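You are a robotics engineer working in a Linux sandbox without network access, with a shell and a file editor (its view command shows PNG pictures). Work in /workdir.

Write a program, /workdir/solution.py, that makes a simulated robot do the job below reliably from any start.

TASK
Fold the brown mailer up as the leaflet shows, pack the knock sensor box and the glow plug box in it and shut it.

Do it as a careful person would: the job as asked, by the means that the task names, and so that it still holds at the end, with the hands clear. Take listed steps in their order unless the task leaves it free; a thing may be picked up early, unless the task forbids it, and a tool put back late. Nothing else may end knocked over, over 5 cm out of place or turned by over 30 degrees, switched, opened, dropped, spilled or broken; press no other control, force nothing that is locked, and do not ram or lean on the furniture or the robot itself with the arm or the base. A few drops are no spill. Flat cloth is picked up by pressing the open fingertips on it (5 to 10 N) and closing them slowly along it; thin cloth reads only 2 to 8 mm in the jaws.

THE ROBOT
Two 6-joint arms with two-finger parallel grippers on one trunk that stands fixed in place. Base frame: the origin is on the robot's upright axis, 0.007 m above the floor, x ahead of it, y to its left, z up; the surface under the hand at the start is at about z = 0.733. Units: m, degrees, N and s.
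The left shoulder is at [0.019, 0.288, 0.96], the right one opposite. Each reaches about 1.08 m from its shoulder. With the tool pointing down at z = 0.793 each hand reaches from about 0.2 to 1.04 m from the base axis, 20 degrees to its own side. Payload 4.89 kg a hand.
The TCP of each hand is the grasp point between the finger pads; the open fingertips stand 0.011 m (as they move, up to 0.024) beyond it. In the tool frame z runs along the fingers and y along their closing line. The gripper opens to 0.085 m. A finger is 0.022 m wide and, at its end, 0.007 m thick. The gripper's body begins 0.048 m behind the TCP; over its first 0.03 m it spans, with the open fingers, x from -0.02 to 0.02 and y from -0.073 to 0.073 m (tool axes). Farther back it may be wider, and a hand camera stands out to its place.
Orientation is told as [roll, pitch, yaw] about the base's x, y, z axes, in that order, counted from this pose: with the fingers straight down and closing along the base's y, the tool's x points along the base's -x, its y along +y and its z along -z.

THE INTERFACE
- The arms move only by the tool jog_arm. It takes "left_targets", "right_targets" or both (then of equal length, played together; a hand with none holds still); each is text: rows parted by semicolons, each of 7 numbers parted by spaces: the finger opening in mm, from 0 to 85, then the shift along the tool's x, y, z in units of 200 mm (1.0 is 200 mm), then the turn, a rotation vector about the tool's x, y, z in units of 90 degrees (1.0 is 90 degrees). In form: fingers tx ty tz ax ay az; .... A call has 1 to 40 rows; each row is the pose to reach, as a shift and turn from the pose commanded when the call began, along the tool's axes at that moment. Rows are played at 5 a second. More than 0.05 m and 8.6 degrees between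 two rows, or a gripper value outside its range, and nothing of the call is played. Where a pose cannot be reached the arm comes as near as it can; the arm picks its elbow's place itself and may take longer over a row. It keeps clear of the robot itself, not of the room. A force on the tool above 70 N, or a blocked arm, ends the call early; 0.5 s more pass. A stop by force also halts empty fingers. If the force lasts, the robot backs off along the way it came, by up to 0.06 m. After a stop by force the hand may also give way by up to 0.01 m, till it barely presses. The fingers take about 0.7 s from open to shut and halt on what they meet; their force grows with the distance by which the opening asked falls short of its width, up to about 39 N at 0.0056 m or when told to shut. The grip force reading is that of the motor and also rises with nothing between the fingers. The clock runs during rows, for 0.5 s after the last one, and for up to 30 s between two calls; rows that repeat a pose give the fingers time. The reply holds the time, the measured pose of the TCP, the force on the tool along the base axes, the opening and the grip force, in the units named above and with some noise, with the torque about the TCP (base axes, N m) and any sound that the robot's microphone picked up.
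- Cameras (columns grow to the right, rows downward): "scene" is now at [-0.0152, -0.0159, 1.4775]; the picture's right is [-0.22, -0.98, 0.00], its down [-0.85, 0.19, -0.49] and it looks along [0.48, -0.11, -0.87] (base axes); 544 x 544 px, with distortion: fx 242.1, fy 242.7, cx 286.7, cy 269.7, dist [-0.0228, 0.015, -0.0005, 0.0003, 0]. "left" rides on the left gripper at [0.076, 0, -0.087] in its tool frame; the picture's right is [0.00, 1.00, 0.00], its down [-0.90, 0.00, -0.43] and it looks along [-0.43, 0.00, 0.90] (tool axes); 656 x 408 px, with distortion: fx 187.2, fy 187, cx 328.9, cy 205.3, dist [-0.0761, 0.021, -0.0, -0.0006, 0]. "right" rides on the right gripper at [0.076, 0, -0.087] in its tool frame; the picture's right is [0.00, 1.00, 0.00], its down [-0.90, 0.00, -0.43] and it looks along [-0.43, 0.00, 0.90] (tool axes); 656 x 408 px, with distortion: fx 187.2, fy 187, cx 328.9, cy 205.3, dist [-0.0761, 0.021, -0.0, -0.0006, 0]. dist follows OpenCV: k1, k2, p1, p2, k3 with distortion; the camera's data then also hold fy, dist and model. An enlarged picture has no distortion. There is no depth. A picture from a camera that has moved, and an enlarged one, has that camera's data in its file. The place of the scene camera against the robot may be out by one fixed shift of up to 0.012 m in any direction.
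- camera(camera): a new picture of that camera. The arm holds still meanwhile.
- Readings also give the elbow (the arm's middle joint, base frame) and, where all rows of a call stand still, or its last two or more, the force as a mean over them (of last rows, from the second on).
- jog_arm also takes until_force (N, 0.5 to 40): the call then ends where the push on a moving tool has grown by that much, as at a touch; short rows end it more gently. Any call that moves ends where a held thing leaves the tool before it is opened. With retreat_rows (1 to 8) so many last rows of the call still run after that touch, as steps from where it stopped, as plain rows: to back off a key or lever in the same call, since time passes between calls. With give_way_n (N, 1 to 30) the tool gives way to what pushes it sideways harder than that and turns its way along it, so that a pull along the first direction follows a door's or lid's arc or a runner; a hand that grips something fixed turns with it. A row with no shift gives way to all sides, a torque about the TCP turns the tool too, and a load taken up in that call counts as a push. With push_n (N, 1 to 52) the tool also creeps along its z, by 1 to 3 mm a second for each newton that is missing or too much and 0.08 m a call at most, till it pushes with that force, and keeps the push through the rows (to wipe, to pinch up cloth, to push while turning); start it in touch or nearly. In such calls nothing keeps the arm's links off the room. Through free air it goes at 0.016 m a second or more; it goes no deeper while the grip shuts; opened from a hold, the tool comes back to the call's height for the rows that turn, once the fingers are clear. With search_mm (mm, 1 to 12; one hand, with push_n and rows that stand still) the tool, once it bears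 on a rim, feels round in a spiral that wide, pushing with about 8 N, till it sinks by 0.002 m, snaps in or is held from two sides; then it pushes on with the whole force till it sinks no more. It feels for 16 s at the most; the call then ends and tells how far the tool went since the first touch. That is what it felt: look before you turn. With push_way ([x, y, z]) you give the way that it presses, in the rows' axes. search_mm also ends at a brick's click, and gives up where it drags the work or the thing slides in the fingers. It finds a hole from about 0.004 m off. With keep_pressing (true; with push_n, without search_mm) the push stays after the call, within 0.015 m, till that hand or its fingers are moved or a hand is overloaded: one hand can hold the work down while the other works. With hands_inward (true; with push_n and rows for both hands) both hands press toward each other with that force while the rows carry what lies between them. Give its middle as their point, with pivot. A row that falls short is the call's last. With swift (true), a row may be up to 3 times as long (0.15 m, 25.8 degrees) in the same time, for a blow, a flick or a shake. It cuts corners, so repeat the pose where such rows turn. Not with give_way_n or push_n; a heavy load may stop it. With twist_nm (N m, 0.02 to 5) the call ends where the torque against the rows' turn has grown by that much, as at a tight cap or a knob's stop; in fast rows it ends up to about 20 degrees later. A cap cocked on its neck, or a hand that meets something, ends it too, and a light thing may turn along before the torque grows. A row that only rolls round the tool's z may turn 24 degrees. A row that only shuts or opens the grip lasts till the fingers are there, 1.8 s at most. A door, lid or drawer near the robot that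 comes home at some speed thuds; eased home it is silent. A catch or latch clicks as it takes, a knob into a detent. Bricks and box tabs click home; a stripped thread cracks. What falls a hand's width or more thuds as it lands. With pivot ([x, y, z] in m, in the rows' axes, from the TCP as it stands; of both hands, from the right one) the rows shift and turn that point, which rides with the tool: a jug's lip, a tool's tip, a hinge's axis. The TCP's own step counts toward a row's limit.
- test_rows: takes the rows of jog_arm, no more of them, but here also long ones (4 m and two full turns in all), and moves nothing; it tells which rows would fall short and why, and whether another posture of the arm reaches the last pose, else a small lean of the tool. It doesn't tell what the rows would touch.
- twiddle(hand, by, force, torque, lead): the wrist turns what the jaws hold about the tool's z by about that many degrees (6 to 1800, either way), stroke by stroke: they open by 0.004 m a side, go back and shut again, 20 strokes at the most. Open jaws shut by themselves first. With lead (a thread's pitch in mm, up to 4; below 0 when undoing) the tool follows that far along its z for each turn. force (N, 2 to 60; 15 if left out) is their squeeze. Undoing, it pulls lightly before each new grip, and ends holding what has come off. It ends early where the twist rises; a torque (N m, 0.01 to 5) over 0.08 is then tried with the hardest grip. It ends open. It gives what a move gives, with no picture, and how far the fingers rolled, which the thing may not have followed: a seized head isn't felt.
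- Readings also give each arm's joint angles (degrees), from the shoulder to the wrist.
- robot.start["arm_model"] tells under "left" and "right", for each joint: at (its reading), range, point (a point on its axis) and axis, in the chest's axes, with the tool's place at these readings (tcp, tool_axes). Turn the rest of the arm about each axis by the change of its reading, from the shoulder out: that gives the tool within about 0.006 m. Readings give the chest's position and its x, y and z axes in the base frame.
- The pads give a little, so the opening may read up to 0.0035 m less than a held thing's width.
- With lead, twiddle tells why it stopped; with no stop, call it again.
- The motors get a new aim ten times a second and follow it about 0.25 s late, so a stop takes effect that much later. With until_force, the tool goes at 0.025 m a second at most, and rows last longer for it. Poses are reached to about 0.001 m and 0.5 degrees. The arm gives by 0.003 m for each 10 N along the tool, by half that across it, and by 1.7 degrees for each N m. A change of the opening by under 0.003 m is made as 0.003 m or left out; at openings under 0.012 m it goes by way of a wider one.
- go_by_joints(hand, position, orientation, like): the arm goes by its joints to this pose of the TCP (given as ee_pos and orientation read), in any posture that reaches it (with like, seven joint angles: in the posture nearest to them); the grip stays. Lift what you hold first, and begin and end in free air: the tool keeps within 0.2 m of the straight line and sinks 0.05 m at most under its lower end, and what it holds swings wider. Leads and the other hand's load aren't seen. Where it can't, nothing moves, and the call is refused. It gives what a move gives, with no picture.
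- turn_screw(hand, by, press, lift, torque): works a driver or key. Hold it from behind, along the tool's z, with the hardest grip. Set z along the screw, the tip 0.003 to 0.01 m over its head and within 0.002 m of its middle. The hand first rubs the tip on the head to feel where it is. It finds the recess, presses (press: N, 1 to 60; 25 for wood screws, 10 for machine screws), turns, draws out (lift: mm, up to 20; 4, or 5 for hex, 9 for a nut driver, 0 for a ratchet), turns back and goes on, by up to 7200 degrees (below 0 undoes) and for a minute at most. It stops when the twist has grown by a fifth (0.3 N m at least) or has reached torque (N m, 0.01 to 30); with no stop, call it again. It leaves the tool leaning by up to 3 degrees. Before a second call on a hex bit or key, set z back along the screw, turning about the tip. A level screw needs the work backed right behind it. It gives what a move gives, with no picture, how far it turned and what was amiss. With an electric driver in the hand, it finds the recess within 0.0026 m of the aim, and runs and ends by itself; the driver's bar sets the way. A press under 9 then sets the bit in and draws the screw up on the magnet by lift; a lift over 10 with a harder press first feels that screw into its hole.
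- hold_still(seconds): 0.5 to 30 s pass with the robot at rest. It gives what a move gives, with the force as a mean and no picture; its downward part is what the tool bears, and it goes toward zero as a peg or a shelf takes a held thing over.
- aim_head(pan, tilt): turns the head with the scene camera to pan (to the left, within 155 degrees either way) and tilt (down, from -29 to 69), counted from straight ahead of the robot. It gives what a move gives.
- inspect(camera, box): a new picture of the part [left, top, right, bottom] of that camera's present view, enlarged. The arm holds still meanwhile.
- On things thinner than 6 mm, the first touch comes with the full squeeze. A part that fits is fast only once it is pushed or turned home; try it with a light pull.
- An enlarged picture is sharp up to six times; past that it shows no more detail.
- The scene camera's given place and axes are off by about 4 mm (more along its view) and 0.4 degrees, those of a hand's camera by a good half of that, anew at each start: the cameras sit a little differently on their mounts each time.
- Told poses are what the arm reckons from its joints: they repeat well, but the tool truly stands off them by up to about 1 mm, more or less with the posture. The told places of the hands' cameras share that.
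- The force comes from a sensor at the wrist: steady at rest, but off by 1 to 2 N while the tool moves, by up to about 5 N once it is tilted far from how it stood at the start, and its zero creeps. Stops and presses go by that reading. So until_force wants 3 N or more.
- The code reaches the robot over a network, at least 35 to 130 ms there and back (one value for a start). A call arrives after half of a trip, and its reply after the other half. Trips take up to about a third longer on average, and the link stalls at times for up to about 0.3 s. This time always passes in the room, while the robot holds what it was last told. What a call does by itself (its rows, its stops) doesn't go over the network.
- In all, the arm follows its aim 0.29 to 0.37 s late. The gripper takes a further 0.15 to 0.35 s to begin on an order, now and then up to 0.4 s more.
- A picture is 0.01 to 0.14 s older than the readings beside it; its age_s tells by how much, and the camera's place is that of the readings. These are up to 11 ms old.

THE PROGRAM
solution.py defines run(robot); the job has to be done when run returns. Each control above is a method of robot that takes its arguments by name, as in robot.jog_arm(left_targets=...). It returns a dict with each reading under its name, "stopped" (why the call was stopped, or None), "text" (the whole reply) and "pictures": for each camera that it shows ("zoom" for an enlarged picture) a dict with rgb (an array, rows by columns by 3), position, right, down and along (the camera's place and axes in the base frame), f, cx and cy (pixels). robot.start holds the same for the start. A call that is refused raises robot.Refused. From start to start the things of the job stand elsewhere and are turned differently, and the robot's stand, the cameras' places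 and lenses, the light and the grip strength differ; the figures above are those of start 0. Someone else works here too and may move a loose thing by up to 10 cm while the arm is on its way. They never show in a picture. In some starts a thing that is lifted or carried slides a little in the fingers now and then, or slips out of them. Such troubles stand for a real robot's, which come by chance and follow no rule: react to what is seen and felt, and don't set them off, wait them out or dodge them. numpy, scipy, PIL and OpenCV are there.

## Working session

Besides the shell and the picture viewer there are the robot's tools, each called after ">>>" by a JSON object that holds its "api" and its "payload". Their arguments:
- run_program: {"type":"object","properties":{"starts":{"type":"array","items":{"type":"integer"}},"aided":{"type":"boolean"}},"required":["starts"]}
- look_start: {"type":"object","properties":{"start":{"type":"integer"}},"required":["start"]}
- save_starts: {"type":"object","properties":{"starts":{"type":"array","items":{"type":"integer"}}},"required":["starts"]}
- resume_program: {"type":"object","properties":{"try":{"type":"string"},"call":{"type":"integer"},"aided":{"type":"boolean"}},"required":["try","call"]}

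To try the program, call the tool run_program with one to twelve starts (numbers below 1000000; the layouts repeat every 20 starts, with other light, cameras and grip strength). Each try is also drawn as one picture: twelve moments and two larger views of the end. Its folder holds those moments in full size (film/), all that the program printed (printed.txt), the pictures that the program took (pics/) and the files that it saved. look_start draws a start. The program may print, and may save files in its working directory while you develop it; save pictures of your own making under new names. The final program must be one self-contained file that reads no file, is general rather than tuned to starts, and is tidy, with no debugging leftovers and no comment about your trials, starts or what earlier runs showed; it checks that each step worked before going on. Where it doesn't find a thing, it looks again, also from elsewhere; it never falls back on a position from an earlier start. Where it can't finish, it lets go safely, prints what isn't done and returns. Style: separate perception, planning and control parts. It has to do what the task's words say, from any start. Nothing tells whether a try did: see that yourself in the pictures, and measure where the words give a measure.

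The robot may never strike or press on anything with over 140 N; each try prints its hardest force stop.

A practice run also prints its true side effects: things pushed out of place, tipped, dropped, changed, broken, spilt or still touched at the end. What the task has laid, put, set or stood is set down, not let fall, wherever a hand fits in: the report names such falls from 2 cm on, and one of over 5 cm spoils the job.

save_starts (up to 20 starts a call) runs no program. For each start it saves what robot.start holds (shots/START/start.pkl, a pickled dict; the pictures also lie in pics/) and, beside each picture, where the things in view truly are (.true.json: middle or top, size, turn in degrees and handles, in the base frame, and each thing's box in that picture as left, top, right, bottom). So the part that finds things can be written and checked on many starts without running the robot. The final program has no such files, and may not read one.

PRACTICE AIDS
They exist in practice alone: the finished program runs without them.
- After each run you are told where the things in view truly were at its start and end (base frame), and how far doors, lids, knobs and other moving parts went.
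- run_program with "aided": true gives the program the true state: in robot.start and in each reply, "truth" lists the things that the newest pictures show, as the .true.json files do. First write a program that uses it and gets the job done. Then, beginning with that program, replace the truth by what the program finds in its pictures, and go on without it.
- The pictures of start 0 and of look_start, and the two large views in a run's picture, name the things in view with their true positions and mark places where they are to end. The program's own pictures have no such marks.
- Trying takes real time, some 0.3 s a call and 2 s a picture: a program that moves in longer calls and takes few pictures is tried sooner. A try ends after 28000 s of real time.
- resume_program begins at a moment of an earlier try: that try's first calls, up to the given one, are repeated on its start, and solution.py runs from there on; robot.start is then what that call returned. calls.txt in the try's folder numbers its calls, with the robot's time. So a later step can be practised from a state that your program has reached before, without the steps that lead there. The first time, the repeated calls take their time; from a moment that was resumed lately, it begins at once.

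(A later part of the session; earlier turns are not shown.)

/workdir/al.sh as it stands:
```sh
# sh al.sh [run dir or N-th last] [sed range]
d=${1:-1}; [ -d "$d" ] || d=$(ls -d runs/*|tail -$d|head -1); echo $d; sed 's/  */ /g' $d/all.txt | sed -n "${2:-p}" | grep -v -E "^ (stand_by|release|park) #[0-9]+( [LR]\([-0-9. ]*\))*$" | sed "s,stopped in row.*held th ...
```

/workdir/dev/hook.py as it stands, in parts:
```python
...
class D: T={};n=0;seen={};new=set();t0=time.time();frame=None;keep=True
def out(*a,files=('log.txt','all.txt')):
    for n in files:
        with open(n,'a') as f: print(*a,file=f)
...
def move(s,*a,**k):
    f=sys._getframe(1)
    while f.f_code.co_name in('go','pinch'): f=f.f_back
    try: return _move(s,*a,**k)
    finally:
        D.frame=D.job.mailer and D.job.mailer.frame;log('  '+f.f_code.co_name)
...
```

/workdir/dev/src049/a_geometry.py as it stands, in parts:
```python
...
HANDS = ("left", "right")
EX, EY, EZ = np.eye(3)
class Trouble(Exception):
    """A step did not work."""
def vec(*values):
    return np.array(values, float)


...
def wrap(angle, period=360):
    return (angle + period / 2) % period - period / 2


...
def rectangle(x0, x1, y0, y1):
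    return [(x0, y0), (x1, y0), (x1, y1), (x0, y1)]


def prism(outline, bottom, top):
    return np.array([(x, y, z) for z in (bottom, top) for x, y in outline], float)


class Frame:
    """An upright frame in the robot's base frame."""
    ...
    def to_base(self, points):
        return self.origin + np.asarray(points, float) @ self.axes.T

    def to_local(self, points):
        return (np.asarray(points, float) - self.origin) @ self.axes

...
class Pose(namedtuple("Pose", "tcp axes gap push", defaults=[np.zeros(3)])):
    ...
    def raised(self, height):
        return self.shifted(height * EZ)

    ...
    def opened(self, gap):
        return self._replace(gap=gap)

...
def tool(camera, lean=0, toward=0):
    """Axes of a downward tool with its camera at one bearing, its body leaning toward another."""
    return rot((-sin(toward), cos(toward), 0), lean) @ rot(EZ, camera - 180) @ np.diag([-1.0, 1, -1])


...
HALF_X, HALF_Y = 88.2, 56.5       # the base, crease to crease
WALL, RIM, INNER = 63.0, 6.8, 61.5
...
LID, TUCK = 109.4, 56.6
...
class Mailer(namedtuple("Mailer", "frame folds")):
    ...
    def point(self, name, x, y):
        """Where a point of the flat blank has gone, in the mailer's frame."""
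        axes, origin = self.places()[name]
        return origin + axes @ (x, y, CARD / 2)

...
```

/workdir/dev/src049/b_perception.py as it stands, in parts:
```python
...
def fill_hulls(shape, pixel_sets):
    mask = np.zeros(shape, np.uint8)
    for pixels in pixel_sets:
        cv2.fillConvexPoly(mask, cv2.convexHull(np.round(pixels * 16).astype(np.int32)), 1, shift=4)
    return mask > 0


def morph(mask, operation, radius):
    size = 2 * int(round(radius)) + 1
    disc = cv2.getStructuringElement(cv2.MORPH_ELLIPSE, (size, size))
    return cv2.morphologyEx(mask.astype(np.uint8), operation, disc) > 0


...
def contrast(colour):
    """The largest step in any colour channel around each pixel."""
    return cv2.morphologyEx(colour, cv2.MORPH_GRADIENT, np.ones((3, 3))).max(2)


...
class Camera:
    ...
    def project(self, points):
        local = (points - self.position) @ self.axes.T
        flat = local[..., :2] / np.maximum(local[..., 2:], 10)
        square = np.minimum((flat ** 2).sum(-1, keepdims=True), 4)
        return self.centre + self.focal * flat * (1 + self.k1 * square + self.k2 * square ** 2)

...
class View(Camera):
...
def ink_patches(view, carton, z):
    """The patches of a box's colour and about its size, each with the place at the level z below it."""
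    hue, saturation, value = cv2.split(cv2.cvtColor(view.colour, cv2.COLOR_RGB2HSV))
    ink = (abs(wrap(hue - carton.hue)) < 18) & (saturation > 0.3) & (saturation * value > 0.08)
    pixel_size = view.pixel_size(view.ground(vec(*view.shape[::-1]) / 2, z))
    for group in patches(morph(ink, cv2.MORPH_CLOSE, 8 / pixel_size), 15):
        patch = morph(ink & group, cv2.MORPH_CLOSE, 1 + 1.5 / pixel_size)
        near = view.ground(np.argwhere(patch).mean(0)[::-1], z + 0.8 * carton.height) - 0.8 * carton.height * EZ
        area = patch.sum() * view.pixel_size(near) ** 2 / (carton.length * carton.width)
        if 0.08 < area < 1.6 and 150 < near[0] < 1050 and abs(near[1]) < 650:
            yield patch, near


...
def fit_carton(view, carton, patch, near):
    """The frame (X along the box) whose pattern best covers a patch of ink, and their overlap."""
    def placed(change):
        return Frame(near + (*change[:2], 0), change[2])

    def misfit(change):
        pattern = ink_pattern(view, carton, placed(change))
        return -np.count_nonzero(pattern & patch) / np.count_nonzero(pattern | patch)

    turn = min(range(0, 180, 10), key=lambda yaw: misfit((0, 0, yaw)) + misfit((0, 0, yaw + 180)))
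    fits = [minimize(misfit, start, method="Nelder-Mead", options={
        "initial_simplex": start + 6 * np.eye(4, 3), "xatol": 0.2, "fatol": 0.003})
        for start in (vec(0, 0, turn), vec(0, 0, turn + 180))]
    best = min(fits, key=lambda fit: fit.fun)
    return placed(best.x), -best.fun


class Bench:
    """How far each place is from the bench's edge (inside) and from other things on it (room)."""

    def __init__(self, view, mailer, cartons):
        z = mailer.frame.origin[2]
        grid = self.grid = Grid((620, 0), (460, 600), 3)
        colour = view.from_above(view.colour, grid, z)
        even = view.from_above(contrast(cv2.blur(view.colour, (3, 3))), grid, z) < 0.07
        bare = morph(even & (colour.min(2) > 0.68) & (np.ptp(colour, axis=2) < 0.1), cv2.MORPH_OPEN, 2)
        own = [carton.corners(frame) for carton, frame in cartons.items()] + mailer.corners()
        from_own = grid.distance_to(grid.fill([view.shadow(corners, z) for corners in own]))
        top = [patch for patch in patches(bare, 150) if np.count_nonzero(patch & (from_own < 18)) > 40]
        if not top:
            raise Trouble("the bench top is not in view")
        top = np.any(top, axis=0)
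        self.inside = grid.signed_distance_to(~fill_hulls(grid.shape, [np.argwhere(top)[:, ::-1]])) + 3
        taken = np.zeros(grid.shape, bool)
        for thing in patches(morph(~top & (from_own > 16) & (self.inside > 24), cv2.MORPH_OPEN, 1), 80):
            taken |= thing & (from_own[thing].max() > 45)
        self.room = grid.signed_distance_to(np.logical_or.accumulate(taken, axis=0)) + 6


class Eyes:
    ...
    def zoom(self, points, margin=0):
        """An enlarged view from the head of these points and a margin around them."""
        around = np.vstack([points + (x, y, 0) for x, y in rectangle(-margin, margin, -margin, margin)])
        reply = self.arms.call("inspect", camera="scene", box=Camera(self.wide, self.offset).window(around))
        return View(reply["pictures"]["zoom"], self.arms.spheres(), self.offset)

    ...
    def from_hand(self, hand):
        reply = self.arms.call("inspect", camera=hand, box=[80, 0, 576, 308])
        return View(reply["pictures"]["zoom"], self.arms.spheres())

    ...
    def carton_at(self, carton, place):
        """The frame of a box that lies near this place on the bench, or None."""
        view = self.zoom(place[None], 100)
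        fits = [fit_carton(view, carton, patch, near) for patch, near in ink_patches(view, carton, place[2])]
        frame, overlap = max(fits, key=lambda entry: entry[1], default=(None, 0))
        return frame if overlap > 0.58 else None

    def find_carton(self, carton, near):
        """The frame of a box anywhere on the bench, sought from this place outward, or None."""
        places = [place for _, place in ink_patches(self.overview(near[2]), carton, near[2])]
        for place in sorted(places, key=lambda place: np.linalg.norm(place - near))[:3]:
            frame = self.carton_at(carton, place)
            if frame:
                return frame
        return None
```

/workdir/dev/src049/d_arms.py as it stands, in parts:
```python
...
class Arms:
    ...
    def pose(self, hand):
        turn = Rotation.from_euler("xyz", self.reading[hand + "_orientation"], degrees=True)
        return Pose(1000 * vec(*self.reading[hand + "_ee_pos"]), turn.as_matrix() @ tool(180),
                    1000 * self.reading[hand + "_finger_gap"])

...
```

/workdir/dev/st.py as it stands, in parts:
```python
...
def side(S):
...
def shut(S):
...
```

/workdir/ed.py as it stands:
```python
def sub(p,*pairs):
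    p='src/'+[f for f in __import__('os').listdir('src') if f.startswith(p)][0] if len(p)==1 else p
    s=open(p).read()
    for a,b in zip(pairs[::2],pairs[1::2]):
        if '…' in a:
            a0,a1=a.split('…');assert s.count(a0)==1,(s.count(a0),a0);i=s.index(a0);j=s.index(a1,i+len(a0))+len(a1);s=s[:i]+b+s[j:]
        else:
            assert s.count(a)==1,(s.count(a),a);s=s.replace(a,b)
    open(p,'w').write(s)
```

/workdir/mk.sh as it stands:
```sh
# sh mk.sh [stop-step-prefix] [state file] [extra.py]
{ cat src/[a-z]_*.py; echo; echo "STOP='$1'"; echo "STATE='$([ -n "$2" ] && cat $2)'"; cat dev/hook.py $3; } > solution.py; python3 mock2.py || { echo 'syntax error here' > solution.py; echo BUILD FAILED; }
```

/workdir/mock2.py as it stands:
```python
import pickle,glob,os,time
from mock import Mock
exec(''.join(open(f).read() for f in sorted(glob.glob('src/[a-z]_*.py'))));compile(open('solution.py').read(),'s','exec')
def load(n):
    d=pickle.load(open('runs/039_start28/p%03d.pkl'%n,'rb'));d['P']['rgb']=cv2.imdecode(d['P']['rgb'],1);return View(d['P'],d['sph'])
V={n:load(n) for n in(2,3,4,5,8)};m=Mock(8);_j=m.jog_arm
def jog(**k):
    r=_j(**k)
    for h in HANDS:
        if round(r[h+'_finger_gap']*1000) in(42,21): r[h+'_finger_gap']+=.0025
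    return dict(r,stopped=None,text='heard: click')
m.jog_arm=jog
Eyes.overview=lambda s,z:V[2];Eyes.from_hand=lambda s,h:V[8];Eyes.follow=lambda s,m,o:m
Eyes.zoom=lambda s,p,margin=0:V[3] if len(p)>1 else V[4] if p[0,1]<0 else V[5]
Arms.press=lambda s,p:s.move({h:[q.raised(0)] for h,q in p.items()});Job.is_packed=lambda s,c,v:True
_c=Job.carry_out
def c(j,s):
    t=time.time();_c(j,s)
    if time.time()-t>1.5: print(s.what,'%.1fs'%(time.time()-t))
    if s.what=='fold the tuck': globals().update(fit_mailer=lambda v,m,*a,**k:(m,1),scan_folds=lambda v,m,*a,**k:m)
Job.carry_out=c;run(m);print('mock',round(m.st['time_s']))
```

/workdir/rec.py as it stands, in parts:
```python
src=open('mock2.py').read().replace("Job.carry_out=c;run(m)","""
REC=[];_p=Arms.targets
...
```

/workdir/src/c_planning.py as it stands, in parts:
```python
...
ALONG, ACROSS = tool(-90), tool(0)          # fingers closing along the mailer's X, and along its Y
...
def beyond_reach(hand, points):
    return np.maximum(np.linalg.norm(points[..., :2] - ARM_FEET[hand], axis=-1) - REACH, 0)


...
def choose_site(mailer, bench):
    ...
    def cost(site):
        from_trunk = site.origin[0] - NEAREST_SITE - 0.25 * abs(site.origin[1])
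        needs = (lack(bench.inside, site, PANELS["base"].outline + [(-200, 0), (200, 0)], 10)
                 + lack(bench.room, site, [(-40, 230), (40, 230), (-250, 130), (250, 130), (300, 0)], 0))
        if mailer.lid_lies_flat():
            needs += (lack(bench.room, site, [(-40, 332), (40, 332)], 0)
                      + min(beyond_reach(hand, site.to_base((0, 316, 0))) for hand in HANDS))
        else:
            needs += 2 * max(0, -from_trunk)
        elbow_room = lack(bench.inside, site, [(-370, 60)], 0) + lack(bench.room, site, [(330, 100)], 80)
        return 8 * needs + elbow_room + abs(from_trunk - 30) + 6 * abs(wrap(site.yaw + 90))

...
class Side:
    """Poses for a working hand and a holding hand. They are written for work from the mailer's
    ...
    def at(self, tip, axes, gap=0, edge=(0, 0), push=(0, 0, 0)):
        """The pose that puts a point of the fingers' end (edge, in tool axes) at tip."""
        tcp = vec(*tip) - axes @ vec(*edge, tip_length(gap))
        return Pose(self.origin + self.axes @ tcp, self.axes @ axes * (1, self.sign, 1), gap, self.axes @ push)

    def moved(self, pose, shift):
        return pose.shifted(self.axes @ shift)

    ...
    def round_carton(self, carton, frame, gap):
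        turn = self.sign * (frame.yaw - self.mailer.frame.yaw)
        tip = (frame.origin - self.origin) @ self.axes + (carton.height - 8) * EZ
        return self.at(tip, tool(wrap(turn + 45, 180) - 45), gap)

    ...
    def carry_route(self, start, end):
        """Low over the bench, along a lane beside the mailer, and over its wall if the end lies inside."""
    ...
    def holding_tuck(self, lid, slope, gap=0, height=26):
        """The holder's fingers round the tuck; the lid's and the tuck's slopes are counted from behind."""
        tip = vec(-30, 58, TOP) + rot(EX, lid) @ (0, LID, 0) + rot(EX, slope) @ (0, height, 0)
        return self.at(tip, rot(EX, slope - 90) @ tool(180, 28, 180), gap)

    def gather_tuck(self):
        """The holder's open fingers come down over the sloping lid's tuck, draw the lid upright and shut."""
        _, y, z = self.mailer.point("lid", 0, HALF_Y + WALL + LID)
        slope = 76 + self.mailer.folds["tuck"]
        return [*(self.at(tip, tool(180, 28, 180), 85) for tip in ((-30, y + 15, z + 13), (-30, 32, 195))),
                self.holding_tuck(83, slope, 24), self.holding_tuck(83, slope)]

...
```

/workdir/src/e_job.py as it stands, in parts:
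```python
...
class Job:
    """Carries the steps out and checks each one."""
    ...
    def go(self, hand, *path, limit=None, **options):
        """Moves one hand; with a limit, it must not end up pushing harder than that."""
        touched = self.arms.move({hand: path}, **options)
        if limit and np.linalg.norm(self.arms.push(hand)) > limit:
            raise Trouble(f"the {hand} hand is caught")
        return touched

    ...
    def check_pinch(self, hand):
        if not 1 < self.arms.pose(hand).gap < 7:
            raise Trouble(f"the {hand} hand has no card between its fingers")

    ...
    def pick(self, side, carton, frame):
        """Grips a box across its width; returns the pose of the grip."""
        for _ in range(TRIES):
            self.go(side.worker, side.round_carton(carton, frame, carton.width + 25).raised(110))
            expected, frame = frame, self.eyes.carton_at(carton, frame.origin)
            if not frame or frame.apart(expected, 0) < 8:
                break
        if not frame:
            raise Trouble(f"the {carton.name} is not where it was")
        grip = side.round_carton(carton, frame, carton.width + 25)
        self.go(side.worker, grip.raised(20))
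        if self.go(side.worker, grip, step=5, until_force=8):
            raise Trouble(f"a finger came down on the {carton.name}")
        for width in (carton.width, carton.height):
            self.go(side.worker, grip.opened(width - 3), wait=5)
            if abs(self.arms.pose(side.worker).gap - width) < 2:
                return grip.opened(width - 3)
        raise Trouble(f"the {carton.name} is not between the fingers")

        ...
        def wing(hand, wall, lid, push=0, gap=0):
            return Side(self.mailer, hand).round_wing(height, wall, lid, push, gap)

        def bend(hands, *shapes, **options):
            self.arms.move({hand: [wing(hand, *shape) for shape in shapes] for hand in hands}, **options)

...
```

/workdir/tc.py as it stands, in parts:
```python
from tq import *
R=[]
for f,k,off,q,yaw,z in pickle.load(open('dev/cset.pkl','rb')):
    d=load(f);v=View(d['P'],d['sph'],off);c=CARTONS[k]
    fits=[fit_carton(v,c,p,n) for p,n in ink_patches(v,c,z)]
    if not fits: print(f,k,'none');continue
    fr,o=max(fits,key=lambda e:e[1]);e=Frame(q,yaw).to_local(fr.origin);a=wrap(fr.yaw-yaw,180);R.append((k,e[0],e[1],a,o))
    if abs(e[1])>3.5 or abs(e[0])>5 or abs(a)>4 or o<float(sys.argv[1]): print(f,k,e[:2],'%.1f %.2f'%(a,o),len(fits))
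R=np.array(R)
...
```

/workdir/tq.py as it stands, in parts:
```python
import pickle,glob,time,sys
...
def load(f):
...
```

```bash
cd /workdir && python3 - <<'E'
from ed import sub
sub('b','''morph(ink, cv2.MORPH_CLOSE, 8 / pixel_size), 15):
        patch = morph(ink & group, cv2.MORPH_CLOSE, 1 + 1.5 / pixel_size)''','''morph(ink, cv2.MORPH_CLOSE, 0.3 * carton.width / pixel_size), 15):
        patch = morph(ink & group, cv2.MORPH_CLOSE, 0.5 + 0.08 * carton.width / pixel_size)''',
'''    turn = min(range(0, 180, 10), key=lambda yaw''','''    def lettering(change):
        x, y, z = 0.45 * carton.length, carton.width / 2, carton.height
        white_band = placed(change).to_base(prism(rectangle(-x, x, -0.85 * y, -0.35 * y), z, z))
        return np.mean(contrast(view.colour)[fill_hulls(view.shape, [view.project(white_band)])] > 0.1)

    turn = min(range(0, 180, 10), key=lambda yaw''',
'best = min(fits, key=lambda fit: fit.fun)','best = min(fits, key=lambda fit: fit.fun - 0.3 * lettering(fit.x))\n    if LOG: LOG.append([(round(-f.fun,2),round(lettering(f.x),2)) for f in sorted(fits,key=lambda f:f is not best)])')
sub('tc.py','R=[]','R=[];LOG=[0]')
E
echo 'A=np.array(LOG[1:]);A=A[A[:,0,0]>.55];print(np.percentile(A.reshape(-1,4),[0,5,50,95,100],axis=0).round(2).tolist())' >> tc.py; python3 tc.py 0.7
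```

```text
Traceback (most recent call last):
  File "/workdir/tc.py", line 5, in <module>
    fits=[fit_carton(v,c,p,n) for p,n in ink_patches(v,c,z)]
          ~~~~~~~~~~^^^^^^^^^
  File "<string>", line 498, in fit_carton
NameError: name 'LOG' is not defined. Did you mean: 'log'?
```

```bash
cd /workdir && sed -i 's/R=\[\];LOG=\[0\]/import tq;R=[];LOG=tq.LOG=[0]/' tc.py; python3 tc.py 0.7
```

```text
runs/040_start22/p033.pkl 0 [-3.5  9.1] 18.4 0.41 1
runs/045_start32/p050.pkl 1 [-12.2  -0.5] 0.5 0.66 1
runs/045_start33/p035.pkl 1 [-26.4  -1.6] 1.9 0.46 1
runs/045_start42/p033.pkl 0 [-8.1  8.2] 32.7 0.41 1
runs/047_start62/p034.pkl 0 [-1.1  0.6] 1.8 0.50 1
runs/049_start40/p051.pkl 1 [-30.8   0.3] 0.6 0.56 1
runs/049_start44/p035.pkl 1 [25.6  0.9] 0.4 0.64 1
runs/049_start62/p035.pkl 0 [-1.6  0.7] 1.9 0.51 1
0 74 rms [1.9 2.  4.4] o [0.41, 0.64, 0.81, 0.88]
1 82 rms [5.7 1.2 1.1] o [0.46, 0.81, 0.93, 0.98]
[[0.56, 0.33, 0.37, 0.0], [0.72, 0.45, 0.39, 0.0], [0.86, 0.58, 0.6, 0.17], [0.97, 0.76, 0.72, 0.82], [0.98, 0.81, 0.77, 0.88]]
```

```bash
cd /workdir && python3 - <<'E'
from ed import sub
sub('b','\n    if LOG: LOG.append(…not best)])','',
'''class Bench:''','''def locate_carton(view, carton, z):
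    """The frame of a box that lies in plain view at the level z, or None."""
    fits = [fit_carton(view, carton, patch, near) for patch, near in ink_patches(view, carton, z)]
    frame, overlap = max(fits, key=lambda entry: entry[1], default=(None, 0))
    return frame if overlap > 0.58 else None


class Bench:''',
'''    def carton_at(…else None

''','','frame = self.carton_at(carton, place)','frame = locate_carton(self.zoom(place[None], 100), carton, near[2])')
sub('e','''            self.go(side.worker, side.round_carton(carton, frame, carton.width + 25).raised(110))
            expected, frame = frame, self.eyes.carton_at(carton, frame.origin)
''','''            self.go(side.worker, side.round_carton(carton, frame, carton.width + 25).raised(110), wait=2)
            expected, level = frame, frame.origin[2]
            frame = (locate_carton(self.eyes.from_hand(side.worker), carton, level)
                     or locate_carton(self.eyes.zoom(expected.origin[None], 100), carton, level))
''',
'''        bend(HANDS, (150, -66, 3)…for hand, pose in free.items()})''','''        bend(HANDS, (150, -66, 3), (130, -52, 3), (112, -37, 2), step=20)
        self.arms.move({hand: [wing(hand, 112, -37, 0, gap) for gap in (15, 40, 70, 85, 85)]
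                        + [Side(self.mailer, hand).at((107, 75, 170), ACROSS, 85)] for hand in HANDS}, step=15)''')
sub('c','''                      + min(beyond_reach(hand, site.to_base((0, 316, 0))) for hand in HANDS))''',
'''                      + min(beyond_reach(hand, site.to_base((0, 316, 0))) for hand in HANDS)
                      + sum(beyond_reach(hand, site.to_base((x, 160, 0))) for hand, x in zip(HANDS, (-107, 107))))''')
open('dev/hook.py','a').write('''
_lc=locate_carton
def locate_carton(view,carton,z):
    f=_lc(view,carton,z);t=D.T.get(carton.name)
    out('  carton #%d'%D.n,'hand' if view.position[2]<1300 else 'head',f and ((Frame(1000*vec(*t['centre']),t['yaw']).to_local(f.origin)[:2].round(1).tolist(),round(wrap(f.yaw-t['yaw'],180))) if t else f.origin),files=('all.txt',));return f
''')
sub('mock2.py','Job.is_packed=','Job.pick=lambda s,side,c,f:side.round_carton(c,f,c.width-3);Job.is_packed=')
E
sh al.sh runs/049_start31 '/> fold the right wing/,/> fold the tuck/p' | grep -v -E 'press|hold #'; for d in runs/049_*; do grep -E 'back wall up|wing in|fold tuck|shut lid' $d/log.txt | sed -E 's/.* t[0-9]+ //; s/ q.*//' | tr '\n' ' '; grep hold_tuck $d/all.txt | sed 's/.*g[0-9.]*F/F/' | grep ^F | tr '\n' ' '; echo; done
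```

```text
runs/049_start31
> fold the right wing in
 look #336 q0.85 (-0.1 -0.1 -0.6|-0.2)
 look #340 q0.84 (0.0 0.0 -0.6|-0.3)
 hold_tuck #341 L(-29 144 160.8)F(-2 -1 1)
 hold_tuck #342 L(-29 64 204.6)g4.4F(-0 5 13) bw=91 l=-17 t=44
 hold_tuck #343 L(-29 63 208.3)g8.5F(2 6 32) l=-13 t=31
 release #344 R(112 -92 168.7) t=33
 release #345 L(-29 62 207.5)g9.2F(1 6 29) R(260 -18 190.0)
 fold_wing #346 R(112 87 129.5)
 fold_wing #347 R(120 54 130.1)F(2 2 -1) rw=37 x=470
 fold_wing #348 L(-29 65 206.6)g9.6F(2 7 29) R(95 24 127.0)F(2 1 -0) l=-15 rw=78 t=35
 fold_wing #349 R(62 24 130.3)F(3 0 -0) rw=118
 fold_wing #350 R(42 45 131.3) rw=157
 rest #351
 fold_wing #352 R(168 26 157.8) rw=92 t=36
 look #354 q0.87 (1.2 -0.2 -0.6|-0.7) rw 102/92 l -1/-16 t 12/36
#334 fold right wing in t682 =92 q0.87 (1.2 -0.2 -0.6|-0.7) rw 102/92 l -1/-16 t 12/36
> fold the left wing in
 release #355F(-2 -0 -1) l=-27 t=46
 look #357 q0.87 (0.9 -0.1 -0.6|-0.3) rw 101/92
 look #359 q0.86 (1.0 -0.2 -0.6|-0.4) rw 101/92
 look #363 q0.87 (0.6 -0.1 -0.6|-0.3) rw 101/92
 hold_tuck #364 R(32 119 175.0)
 hold_tuck #365 R(31 59 200.0)g3.2F(-2 4 9) l=-14 t=48
 hold_tuck #366 R(31 61 208.5)g3.2F(-1 4 33) l=-5 t=6
 fold_wing #369 L(-111 86 128.9)F(-2 -1 1)
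 fold_wing #370 L(-119 50 129.4) lw=29
 fold_wing #371 L(-93 21 128.5)F(-3 -0 1) lw=79
 fold_wing #372 L(-61 21 130.1)F(-3 -2 -0) R(31 62 207.7)g3.2F(-0 4 32) lw=126
 fold_wing #373 L(-40 42 131.7)F(-1 -2 1) lw=171
 rest #374
 fold_wing #375 L(-166 23 158.3) lw=101
 look #377 q0.93 (1.4 -0.1 -0.6|-0.2) rw 101/92
#354 fold left wing in t737 =101 q0.93 (1.4 -0.1 -0.6|-0.2) rw 101/92
> fold the tuck
=94,-43,28,-45,-45 !!#269 Stopped: 4 tries to pack the knock sensor box failed. Not done: pack the knock sensor box; pack the glow plug box; fold the right wing in; fold the left wing in; fold the tuck; shut the lid. 
=95,-44,42,-45,-45 =101 =101 =-17,60  F(0 3 15) bw=91 l=-16 t=46 F(2 4 43) l=-7 t=9 F(-1 -0 5) l=-11 t=21 F(0 1 23) l=-4 t=5 
=94,-44,38,-45,-45 =92 =101 =-18,61  F(-0 5 13) bw=91 l=-17 t=44 F(2 6 32) l=-13 t=31 F(-2 4 9) l=-14 t=48 F(-1 4 33) l=-5 t=6 
=93,-42,28,-45,-45 =101 =102 =-14,59  F(-1 3 8) bw=91 l=-12 t=25 F(-4 3 26) l=-5 t=6 F(2 -1 2) l=-9 t=15 F(1 1 18) l=-3 t=2 
=95,-44,40,-45,-45 =102 =102 =-16,59  F(-3 5 13) bw=91 l=-14 t=42 F(-3 5 38) l=-5 t=6 F(-0 1 15) l=-4 t=4 
=94,-42,26,-45,-45 =101 =102 =-15,60  F(1 0 6) bw=91 l=-11 t=21 F(-1 2 22) l=-4 t=4 F(-1 -0 3) l=-10 t=16 F(1 1 20) l=-3 t=3 
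!!#125 Trying to fold the back wall up: a pose is out of reach. =106,-42,40,-45,-45 =99 =102 =-16,60  F(2 4 13) bw=91 l=-18 t=44 F(1 7 39) l=-9 t=11 F(2 3 5) l=-11 F(1 4 24) l=-4 t=4 
=95,-45,42,-45,-45 =100 =102 =-16,60  F(1 3 15) bw=91 l=-15 F(0 4 39) l=-6 t=8 F(-0 1 6) l=-10 t=19 F(-1 3 22) l=-4 t=4 
=93,-43,27,-45,-45 =102 =102 =-16,60  F(0 3 9) bw=91 l=-11 t=12 F(1 3 24) l=-4 t=5 F(1 -0 2) l=-10 t=15 F(2 2 23) l=-4 t=4 
=94,-44,40,-45,-45 =102 =102 =-16,60  F(1 4 14) bw=91 l=-15 t=45 F(0 3 37) l=-5 t=7 F(-2 1 3) l=-10 t=16 F(-2 3 20) l=-3 t=2 
```

```bash
cd /workdir && python3 - <<'E'
from ed import sub
sub('c','''    def gather_tuck(self):…self.holding_tuck(83, slope)]
''','''    def gather_tuck(self, lid):
        """The holder's open fingers come down over the tuck, draw the lid up to this slope and shut."""
        _, y, z = self.mailer.point("lid", 0, HALF_Y + WALL + LID)
        return [self.at((-30, y + 10, z + 15), tool(180, 28, 180), 85),
                self.moved(self.holding_tuck(lid, 90, 85), (0, -30, -6)),
                self.holding_tuck(lid, 95, 24), self.holding_tuck(lid, 95)]
''')
sub('e','''            path = side.gather_tuck()
''','''            lid = min(99 - self.mailer.folds["tuck"], 85)
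            path = side.gather_tuck(lid)
''','''            upright = side.holding_tuck(90, 90)…turn=6, wait=2)''','''            self.go(holder, *[side.holding_tuck(slope, 90) for slope in np.linspace(lid, 90, 5)], wait=1)
            self.go(holder, self.arms.pose(holder)._replace(gap=0, push=-15 * EZ), wait=2)
            self.check_pinch(holder)''')
E
for d in runs/049_*; do grep -E 'shut lid' $d/log.txt | cut -c1-150; done; sh al.sh runs/049_start48 '/> fold the tuck/,$p'; for d in runs/049_*; do grep -E '>>' $d/log.txt | sed -E 's/.*(click|left the tool|as much as|limit|reach).*/\1/' | tr '\n' ','; echo; done
```

```text
#348 shut lid t761  q0.98 (-0.5 0.6 -1.1|0.1) fw 94/89 lw 90/101 rw 90/101
#388 shut lid t815  q1.00 (0.6 -0.3 -0.6|-0.0) lw 90/101 l 110/91
#369 shut lid t751  q0.98 (0.9 -0.4 -1.3|-0.1) lfe 84/90 l 99/91 rw 90/101 lw 90/102 lbe 84/90
#330 shut lid t721  q1.00 (0.8 -0.8 -0.2|0.2) lw 90/102 l 85/91 fw 96/89 rw 90/102
#357 shut lid t770  q1.00 (1.1 -0.7 -0.3|0.3) lw 90/102 rw 90/100 fw 94/89
#358 shut lid t827  q1.00 (-0.9 1.1 0.1|-0.2) lw 90/102 fw 101/89 rw 90/99
#371 shut lid t791  q1.00 (1.1 0.5 -0.9|-0.3) lw 90/102 l 86/91 rw 90/99
#327 shut lid t734  q1.00 (0.4 -0.3 -0.6|0.3) lw 90/102 l 101/91 rw 90/102
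#359 shut lid t756  q1.00 (0.5 0.2 -0.3|0.4) rw 90/102 lw 90/102 fw 95/89
runs/049_start48
> fold the tuck
 hold #361 L(-93 -35 133.7)
 press #362 L(-93 -34 75.1)
 press #363 L(-93 -35 64.7)F(-0 -0 19)
 press #364 L(-93 -35 64.5)F(-1 -1 27)
 look #365 q1.00 (0.9 0.5 -0.9|0.1)
 fold_tuck #366 R(30 128 143.7)g2.8F(-0 1 7) bw=88 l=-54 t=106
 rest #367
 fold_tuck #368 R(30 37 188.0)g2.8F(1 1 7) bw=91 l=-3 t=61
 fold_tuck #369 R(63 11 226.9)F(2 1 4) l=-16 t=60
 look #371 q1.00 (1.0 0.5 -0.9|-0.1)
#360 fold tuck t738 =-16,60 q1.00 (1.0 0.5 -0.9|-0.1)
> shut the lid
 shut_lid #372 R(1 140 143.7)
 shut_lid #373 R(1 -12 92.5) l=68
 rest #374 x=492
 shut_lid #375 R(2 25 180.2) l=35
 shut_lid #376 R(1 -17 148.5)F(-2 -1 -1)
 shut_lid #377 R(1 -24 120.2) l=43 t=64
 shut_lid #378 R(1 -16 107.4)F(1 -4 2) bw=89 l=51 t=106
 shut_lid #379 R(2 -25 83.9)F(2 -3 3) l=68
 shut_lid #380 R(2 -45 93.7) t=102
 shut_lid #381 R(0 -55 69.9)F(1 -2 2) l=85 t=94
 shut_lid #382 R(1 -56 62.1)F(1 0 4) l=91 t=88
 rest #383
 shut_lid #384 R(1 -56 164.5) bw=91
 shut_lid #387 R(191 -1 130.0)
 look #390 q1.00 (1.1 0.5 -0.9|-0.3) lw 90/102 l 86/91 rw 90/99
#371 shut lid t791 q1.00 (1.1 0.5 -0.9|-0.3) lw 90/102 l 86/91 rw 90/99
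!!#390 The mailer is folded, packed and shut.
as much as,as much as,left the tool,left the tool,click,left the tool,left the tool,as much as,as much as,as much as,as much as,
left the tool,left the tool,click,left the tool,left the tool,click,as much as,
as much as,as much as,limit,left the tool,click,left the tool,left the tool,click,left the tool,
as much as,click,left the tool,left the tool,left the tool,left the tool,
as much as,left the tool,click,left the tool,click,left the tool,
left the tool,left the tool,left the tool,click,
limit,reach,reach,left the tool,left the tool,left the tool,left the tool,click,
left the tool,left the tool,click,left the tool,left the tool,click,
click,left the tool,left the tool,left the tool,click,
left the tool,left the tool,left the tool,left the tool,click,
```

View /workdir/runs/049_start48/film.png

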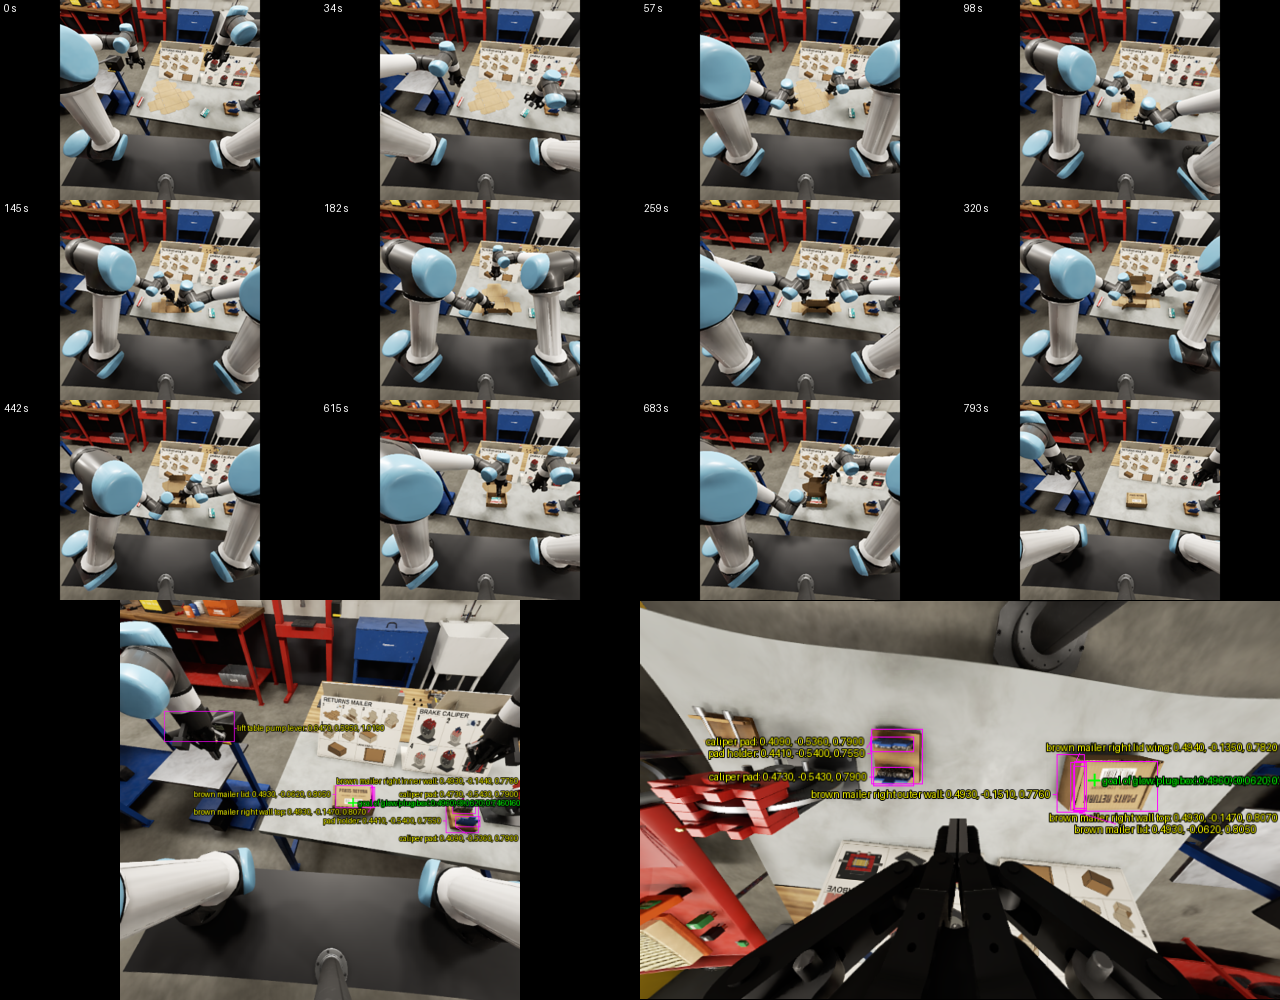

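```bash
cd /workdir && for d in runs/049_*; do echo $d $(grep -c click $d/log.txt) $(grep -E '^#.* roll|^#.* pack knock|^#.*lift right inner' $d/log.txt | sed -E 's/ .* t[0-9]+//; s/ q.*//' | tr '\n' ' '); done; grep '>>' runs/049_start45/log.txt | cut -c1-220;  sh al.sh runs/049_start45 '/> roll the left/,/> lift the right inner/p'
```

```text
runs/049_start21 2 #177 =90,91,89 #192 =33 #212 =90,90,89
runs/049_start23 2 #194 =90,89,90 #209 =34 #229 =90,89,90 #244
runs/049_start31 2 #231 =90,90,90 #245 =34 #266 =90,92,88 #294
runs/049_start40 2 #222 =90,91,88 #238 =33 #258 =90,91,88 #275
runs/049_start44 2 #174 =90,93,86 #188 =33 #208 =90,90,89 #222
runs/049_start45 2 #214 =90,91,89 #228 =34 #248 =90,90,89 #263
runs/049_start47 2 #214 =90,90,89 #229 =34 #249 =90,89,90 #264
runs/049_start48 2 #214 =90,90,89 #229 =33 #250 =90,91,88 #265
runs/049_start57 2 #184 =90,91,88 #197 =26 #217 =90,91,88 #233
runs/049_start62 2 #213 =90,91,88 #228 =35 #248 =90,91,89 #265
   >> #222 ['heard: click, click', 'stopped in row 10 (left hand): the held thing left the tool; the commanded pose is now the measured ']
   >> #251 ['stopped in row 12 (right hand): the held thing left the tool; the commanded pose is now the measured']
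   >> #255 ['stopped in row 4 (right hand): the held thing left the tool; the commanded pose is now the measured ']
   >> #258 ['heard: click, click']
runs/049_start45
> roll the left inner wall over
 roll_side #215 L(-217 13 84.2)
 roll_side #216 L(-66 14 51.6) lbe=89 lfe=90 liw=101 low=89 lr=12
 roll_side #217 L(-78 14 29.3)g22.9F(-2 1 4) R(36 -1 4.8)F(5 -1 47) liw=136 lr=20
 roll_side #218 L(-78 14 31.7)g22.3F(-1 0 7) liw=135 lr=24
 roll_side #219 L(-81 12 14.8)g18.0F(4 5 44) liw=125 lr=45
 roll_side #220 L(-81 13 16.2)g20.9F(-4 -2 7) liw=120 lr=50
 roll_side #221 L(-84 13 16.1)g10.4F(1 -2 5) liw=121 lr=57
 >> #222 ['heard: click, click', 'left
 roll_side #223 L(-86 12 11.3)g9.9F(1 3 5) R(36 -1 4.8)F(5 2 55) liw=91 lr=89 x=491
 roll_side #224 L(-82 13 13.8)g15.1F(-3 1 0)
 roll_side #225 L(-82 11 11.2)g15.1F(-1 4 36) liw=88 lr=92
 roll_side #226 L(-83 11 111.0)
 look #228 q0.83 (1.0 -0.8 -0.3|0.3) fw 98/89
#214 roll left inner wall over t448 =90,91,89 q0.83 (1.0 -0.8 -0.3|0.3) fw 98/89
> lift the right inner wall
```

```bash
cd /workdir && python3 - <<'E'
from ed import sub
sub('e','''        goal = goal.opened(grip.gap)…free.raised(110), step=20)
''','''        route = side.carry_route(grip, goal.opened(grip.gap))
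        for index, pose in enumerate(route):
            try:
                self.go(hand, pose, step=25, limit=12)
            except Trouble:
                self.go(hand, *route[:index][::-1], route[0], step=25)
                self.set_down(hand, grip)
                raise
            if self.arms.pose(hand).gap < grip.gap + 1:
                raise Trouble(f"the {carton.name} slipped out")
        self.set_down(hand, goal.opened(grip.gap))

    def set_down(self, hand, pose):
        self.go(hand, pose, step=4, until_force=5)
        free = self.arms.aim[hand].opened(pose.gap + 8)
        self.go(hand, *[free] * 5, free.raised(110), step=20)
''','TRIES = 4','TRIES = 5','seen.folds["lid"] < 82','seen.folds["lid"] < 79')
E
sh mk.sh; sh al.sh runs/049_start44 '/> pack the knock/,/slipped/p' | tail -7; sh al.sh runs/049_start31 '/> pack the knock/,/> fold the right w/p' | grep -E 'carry|>>'
```

```text
The mailer is folded, packed and shut.
mock 585
 pick #230 R(282 12 30.7)
 pick #231 R(282 12 10.6)
 pick #232 R(282 12 4.8)g44.4
 carry #233 R(282 12 32.1)g44.4
 >> #234 ['left
 carry #235 R(225 12 41.8)g41.6
!!#235 Trying to pack the knock sensor box: the knock sensor box slipped out.
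 carry #305 R(393 -89 32.1)g44.5
 carry #306 R(224 -88 42.0)g44.5
 carry #307 R(225 15 42.7)g44.5
 carry #308 R(153 15 100.7)g44.5
 carry #309 R(0 16 100.4)g44.5
 carry #310 R(1 16 47.7)g44.5
 carry #311 R(-0 14 21.3)g44.5
 carry #312 R(-0 14 132.3)
 carry #324 L(-209 174 37.9)g23.7
 carry #325 L(-225 173 41.4)g23.7
 carry #326 L(-226 -23 41.9)g23.7
 carry #327 L(-152 -24 100.2)g23.7
 carry #328 L(-0 -24 100.1)g23.7
 carry #329 L(-0 -24 51.7)g23.7
 carry #330 L(-0 -24 26.5)g23.7
 carry #331 L(-0 -24 136.8)g29.3
```

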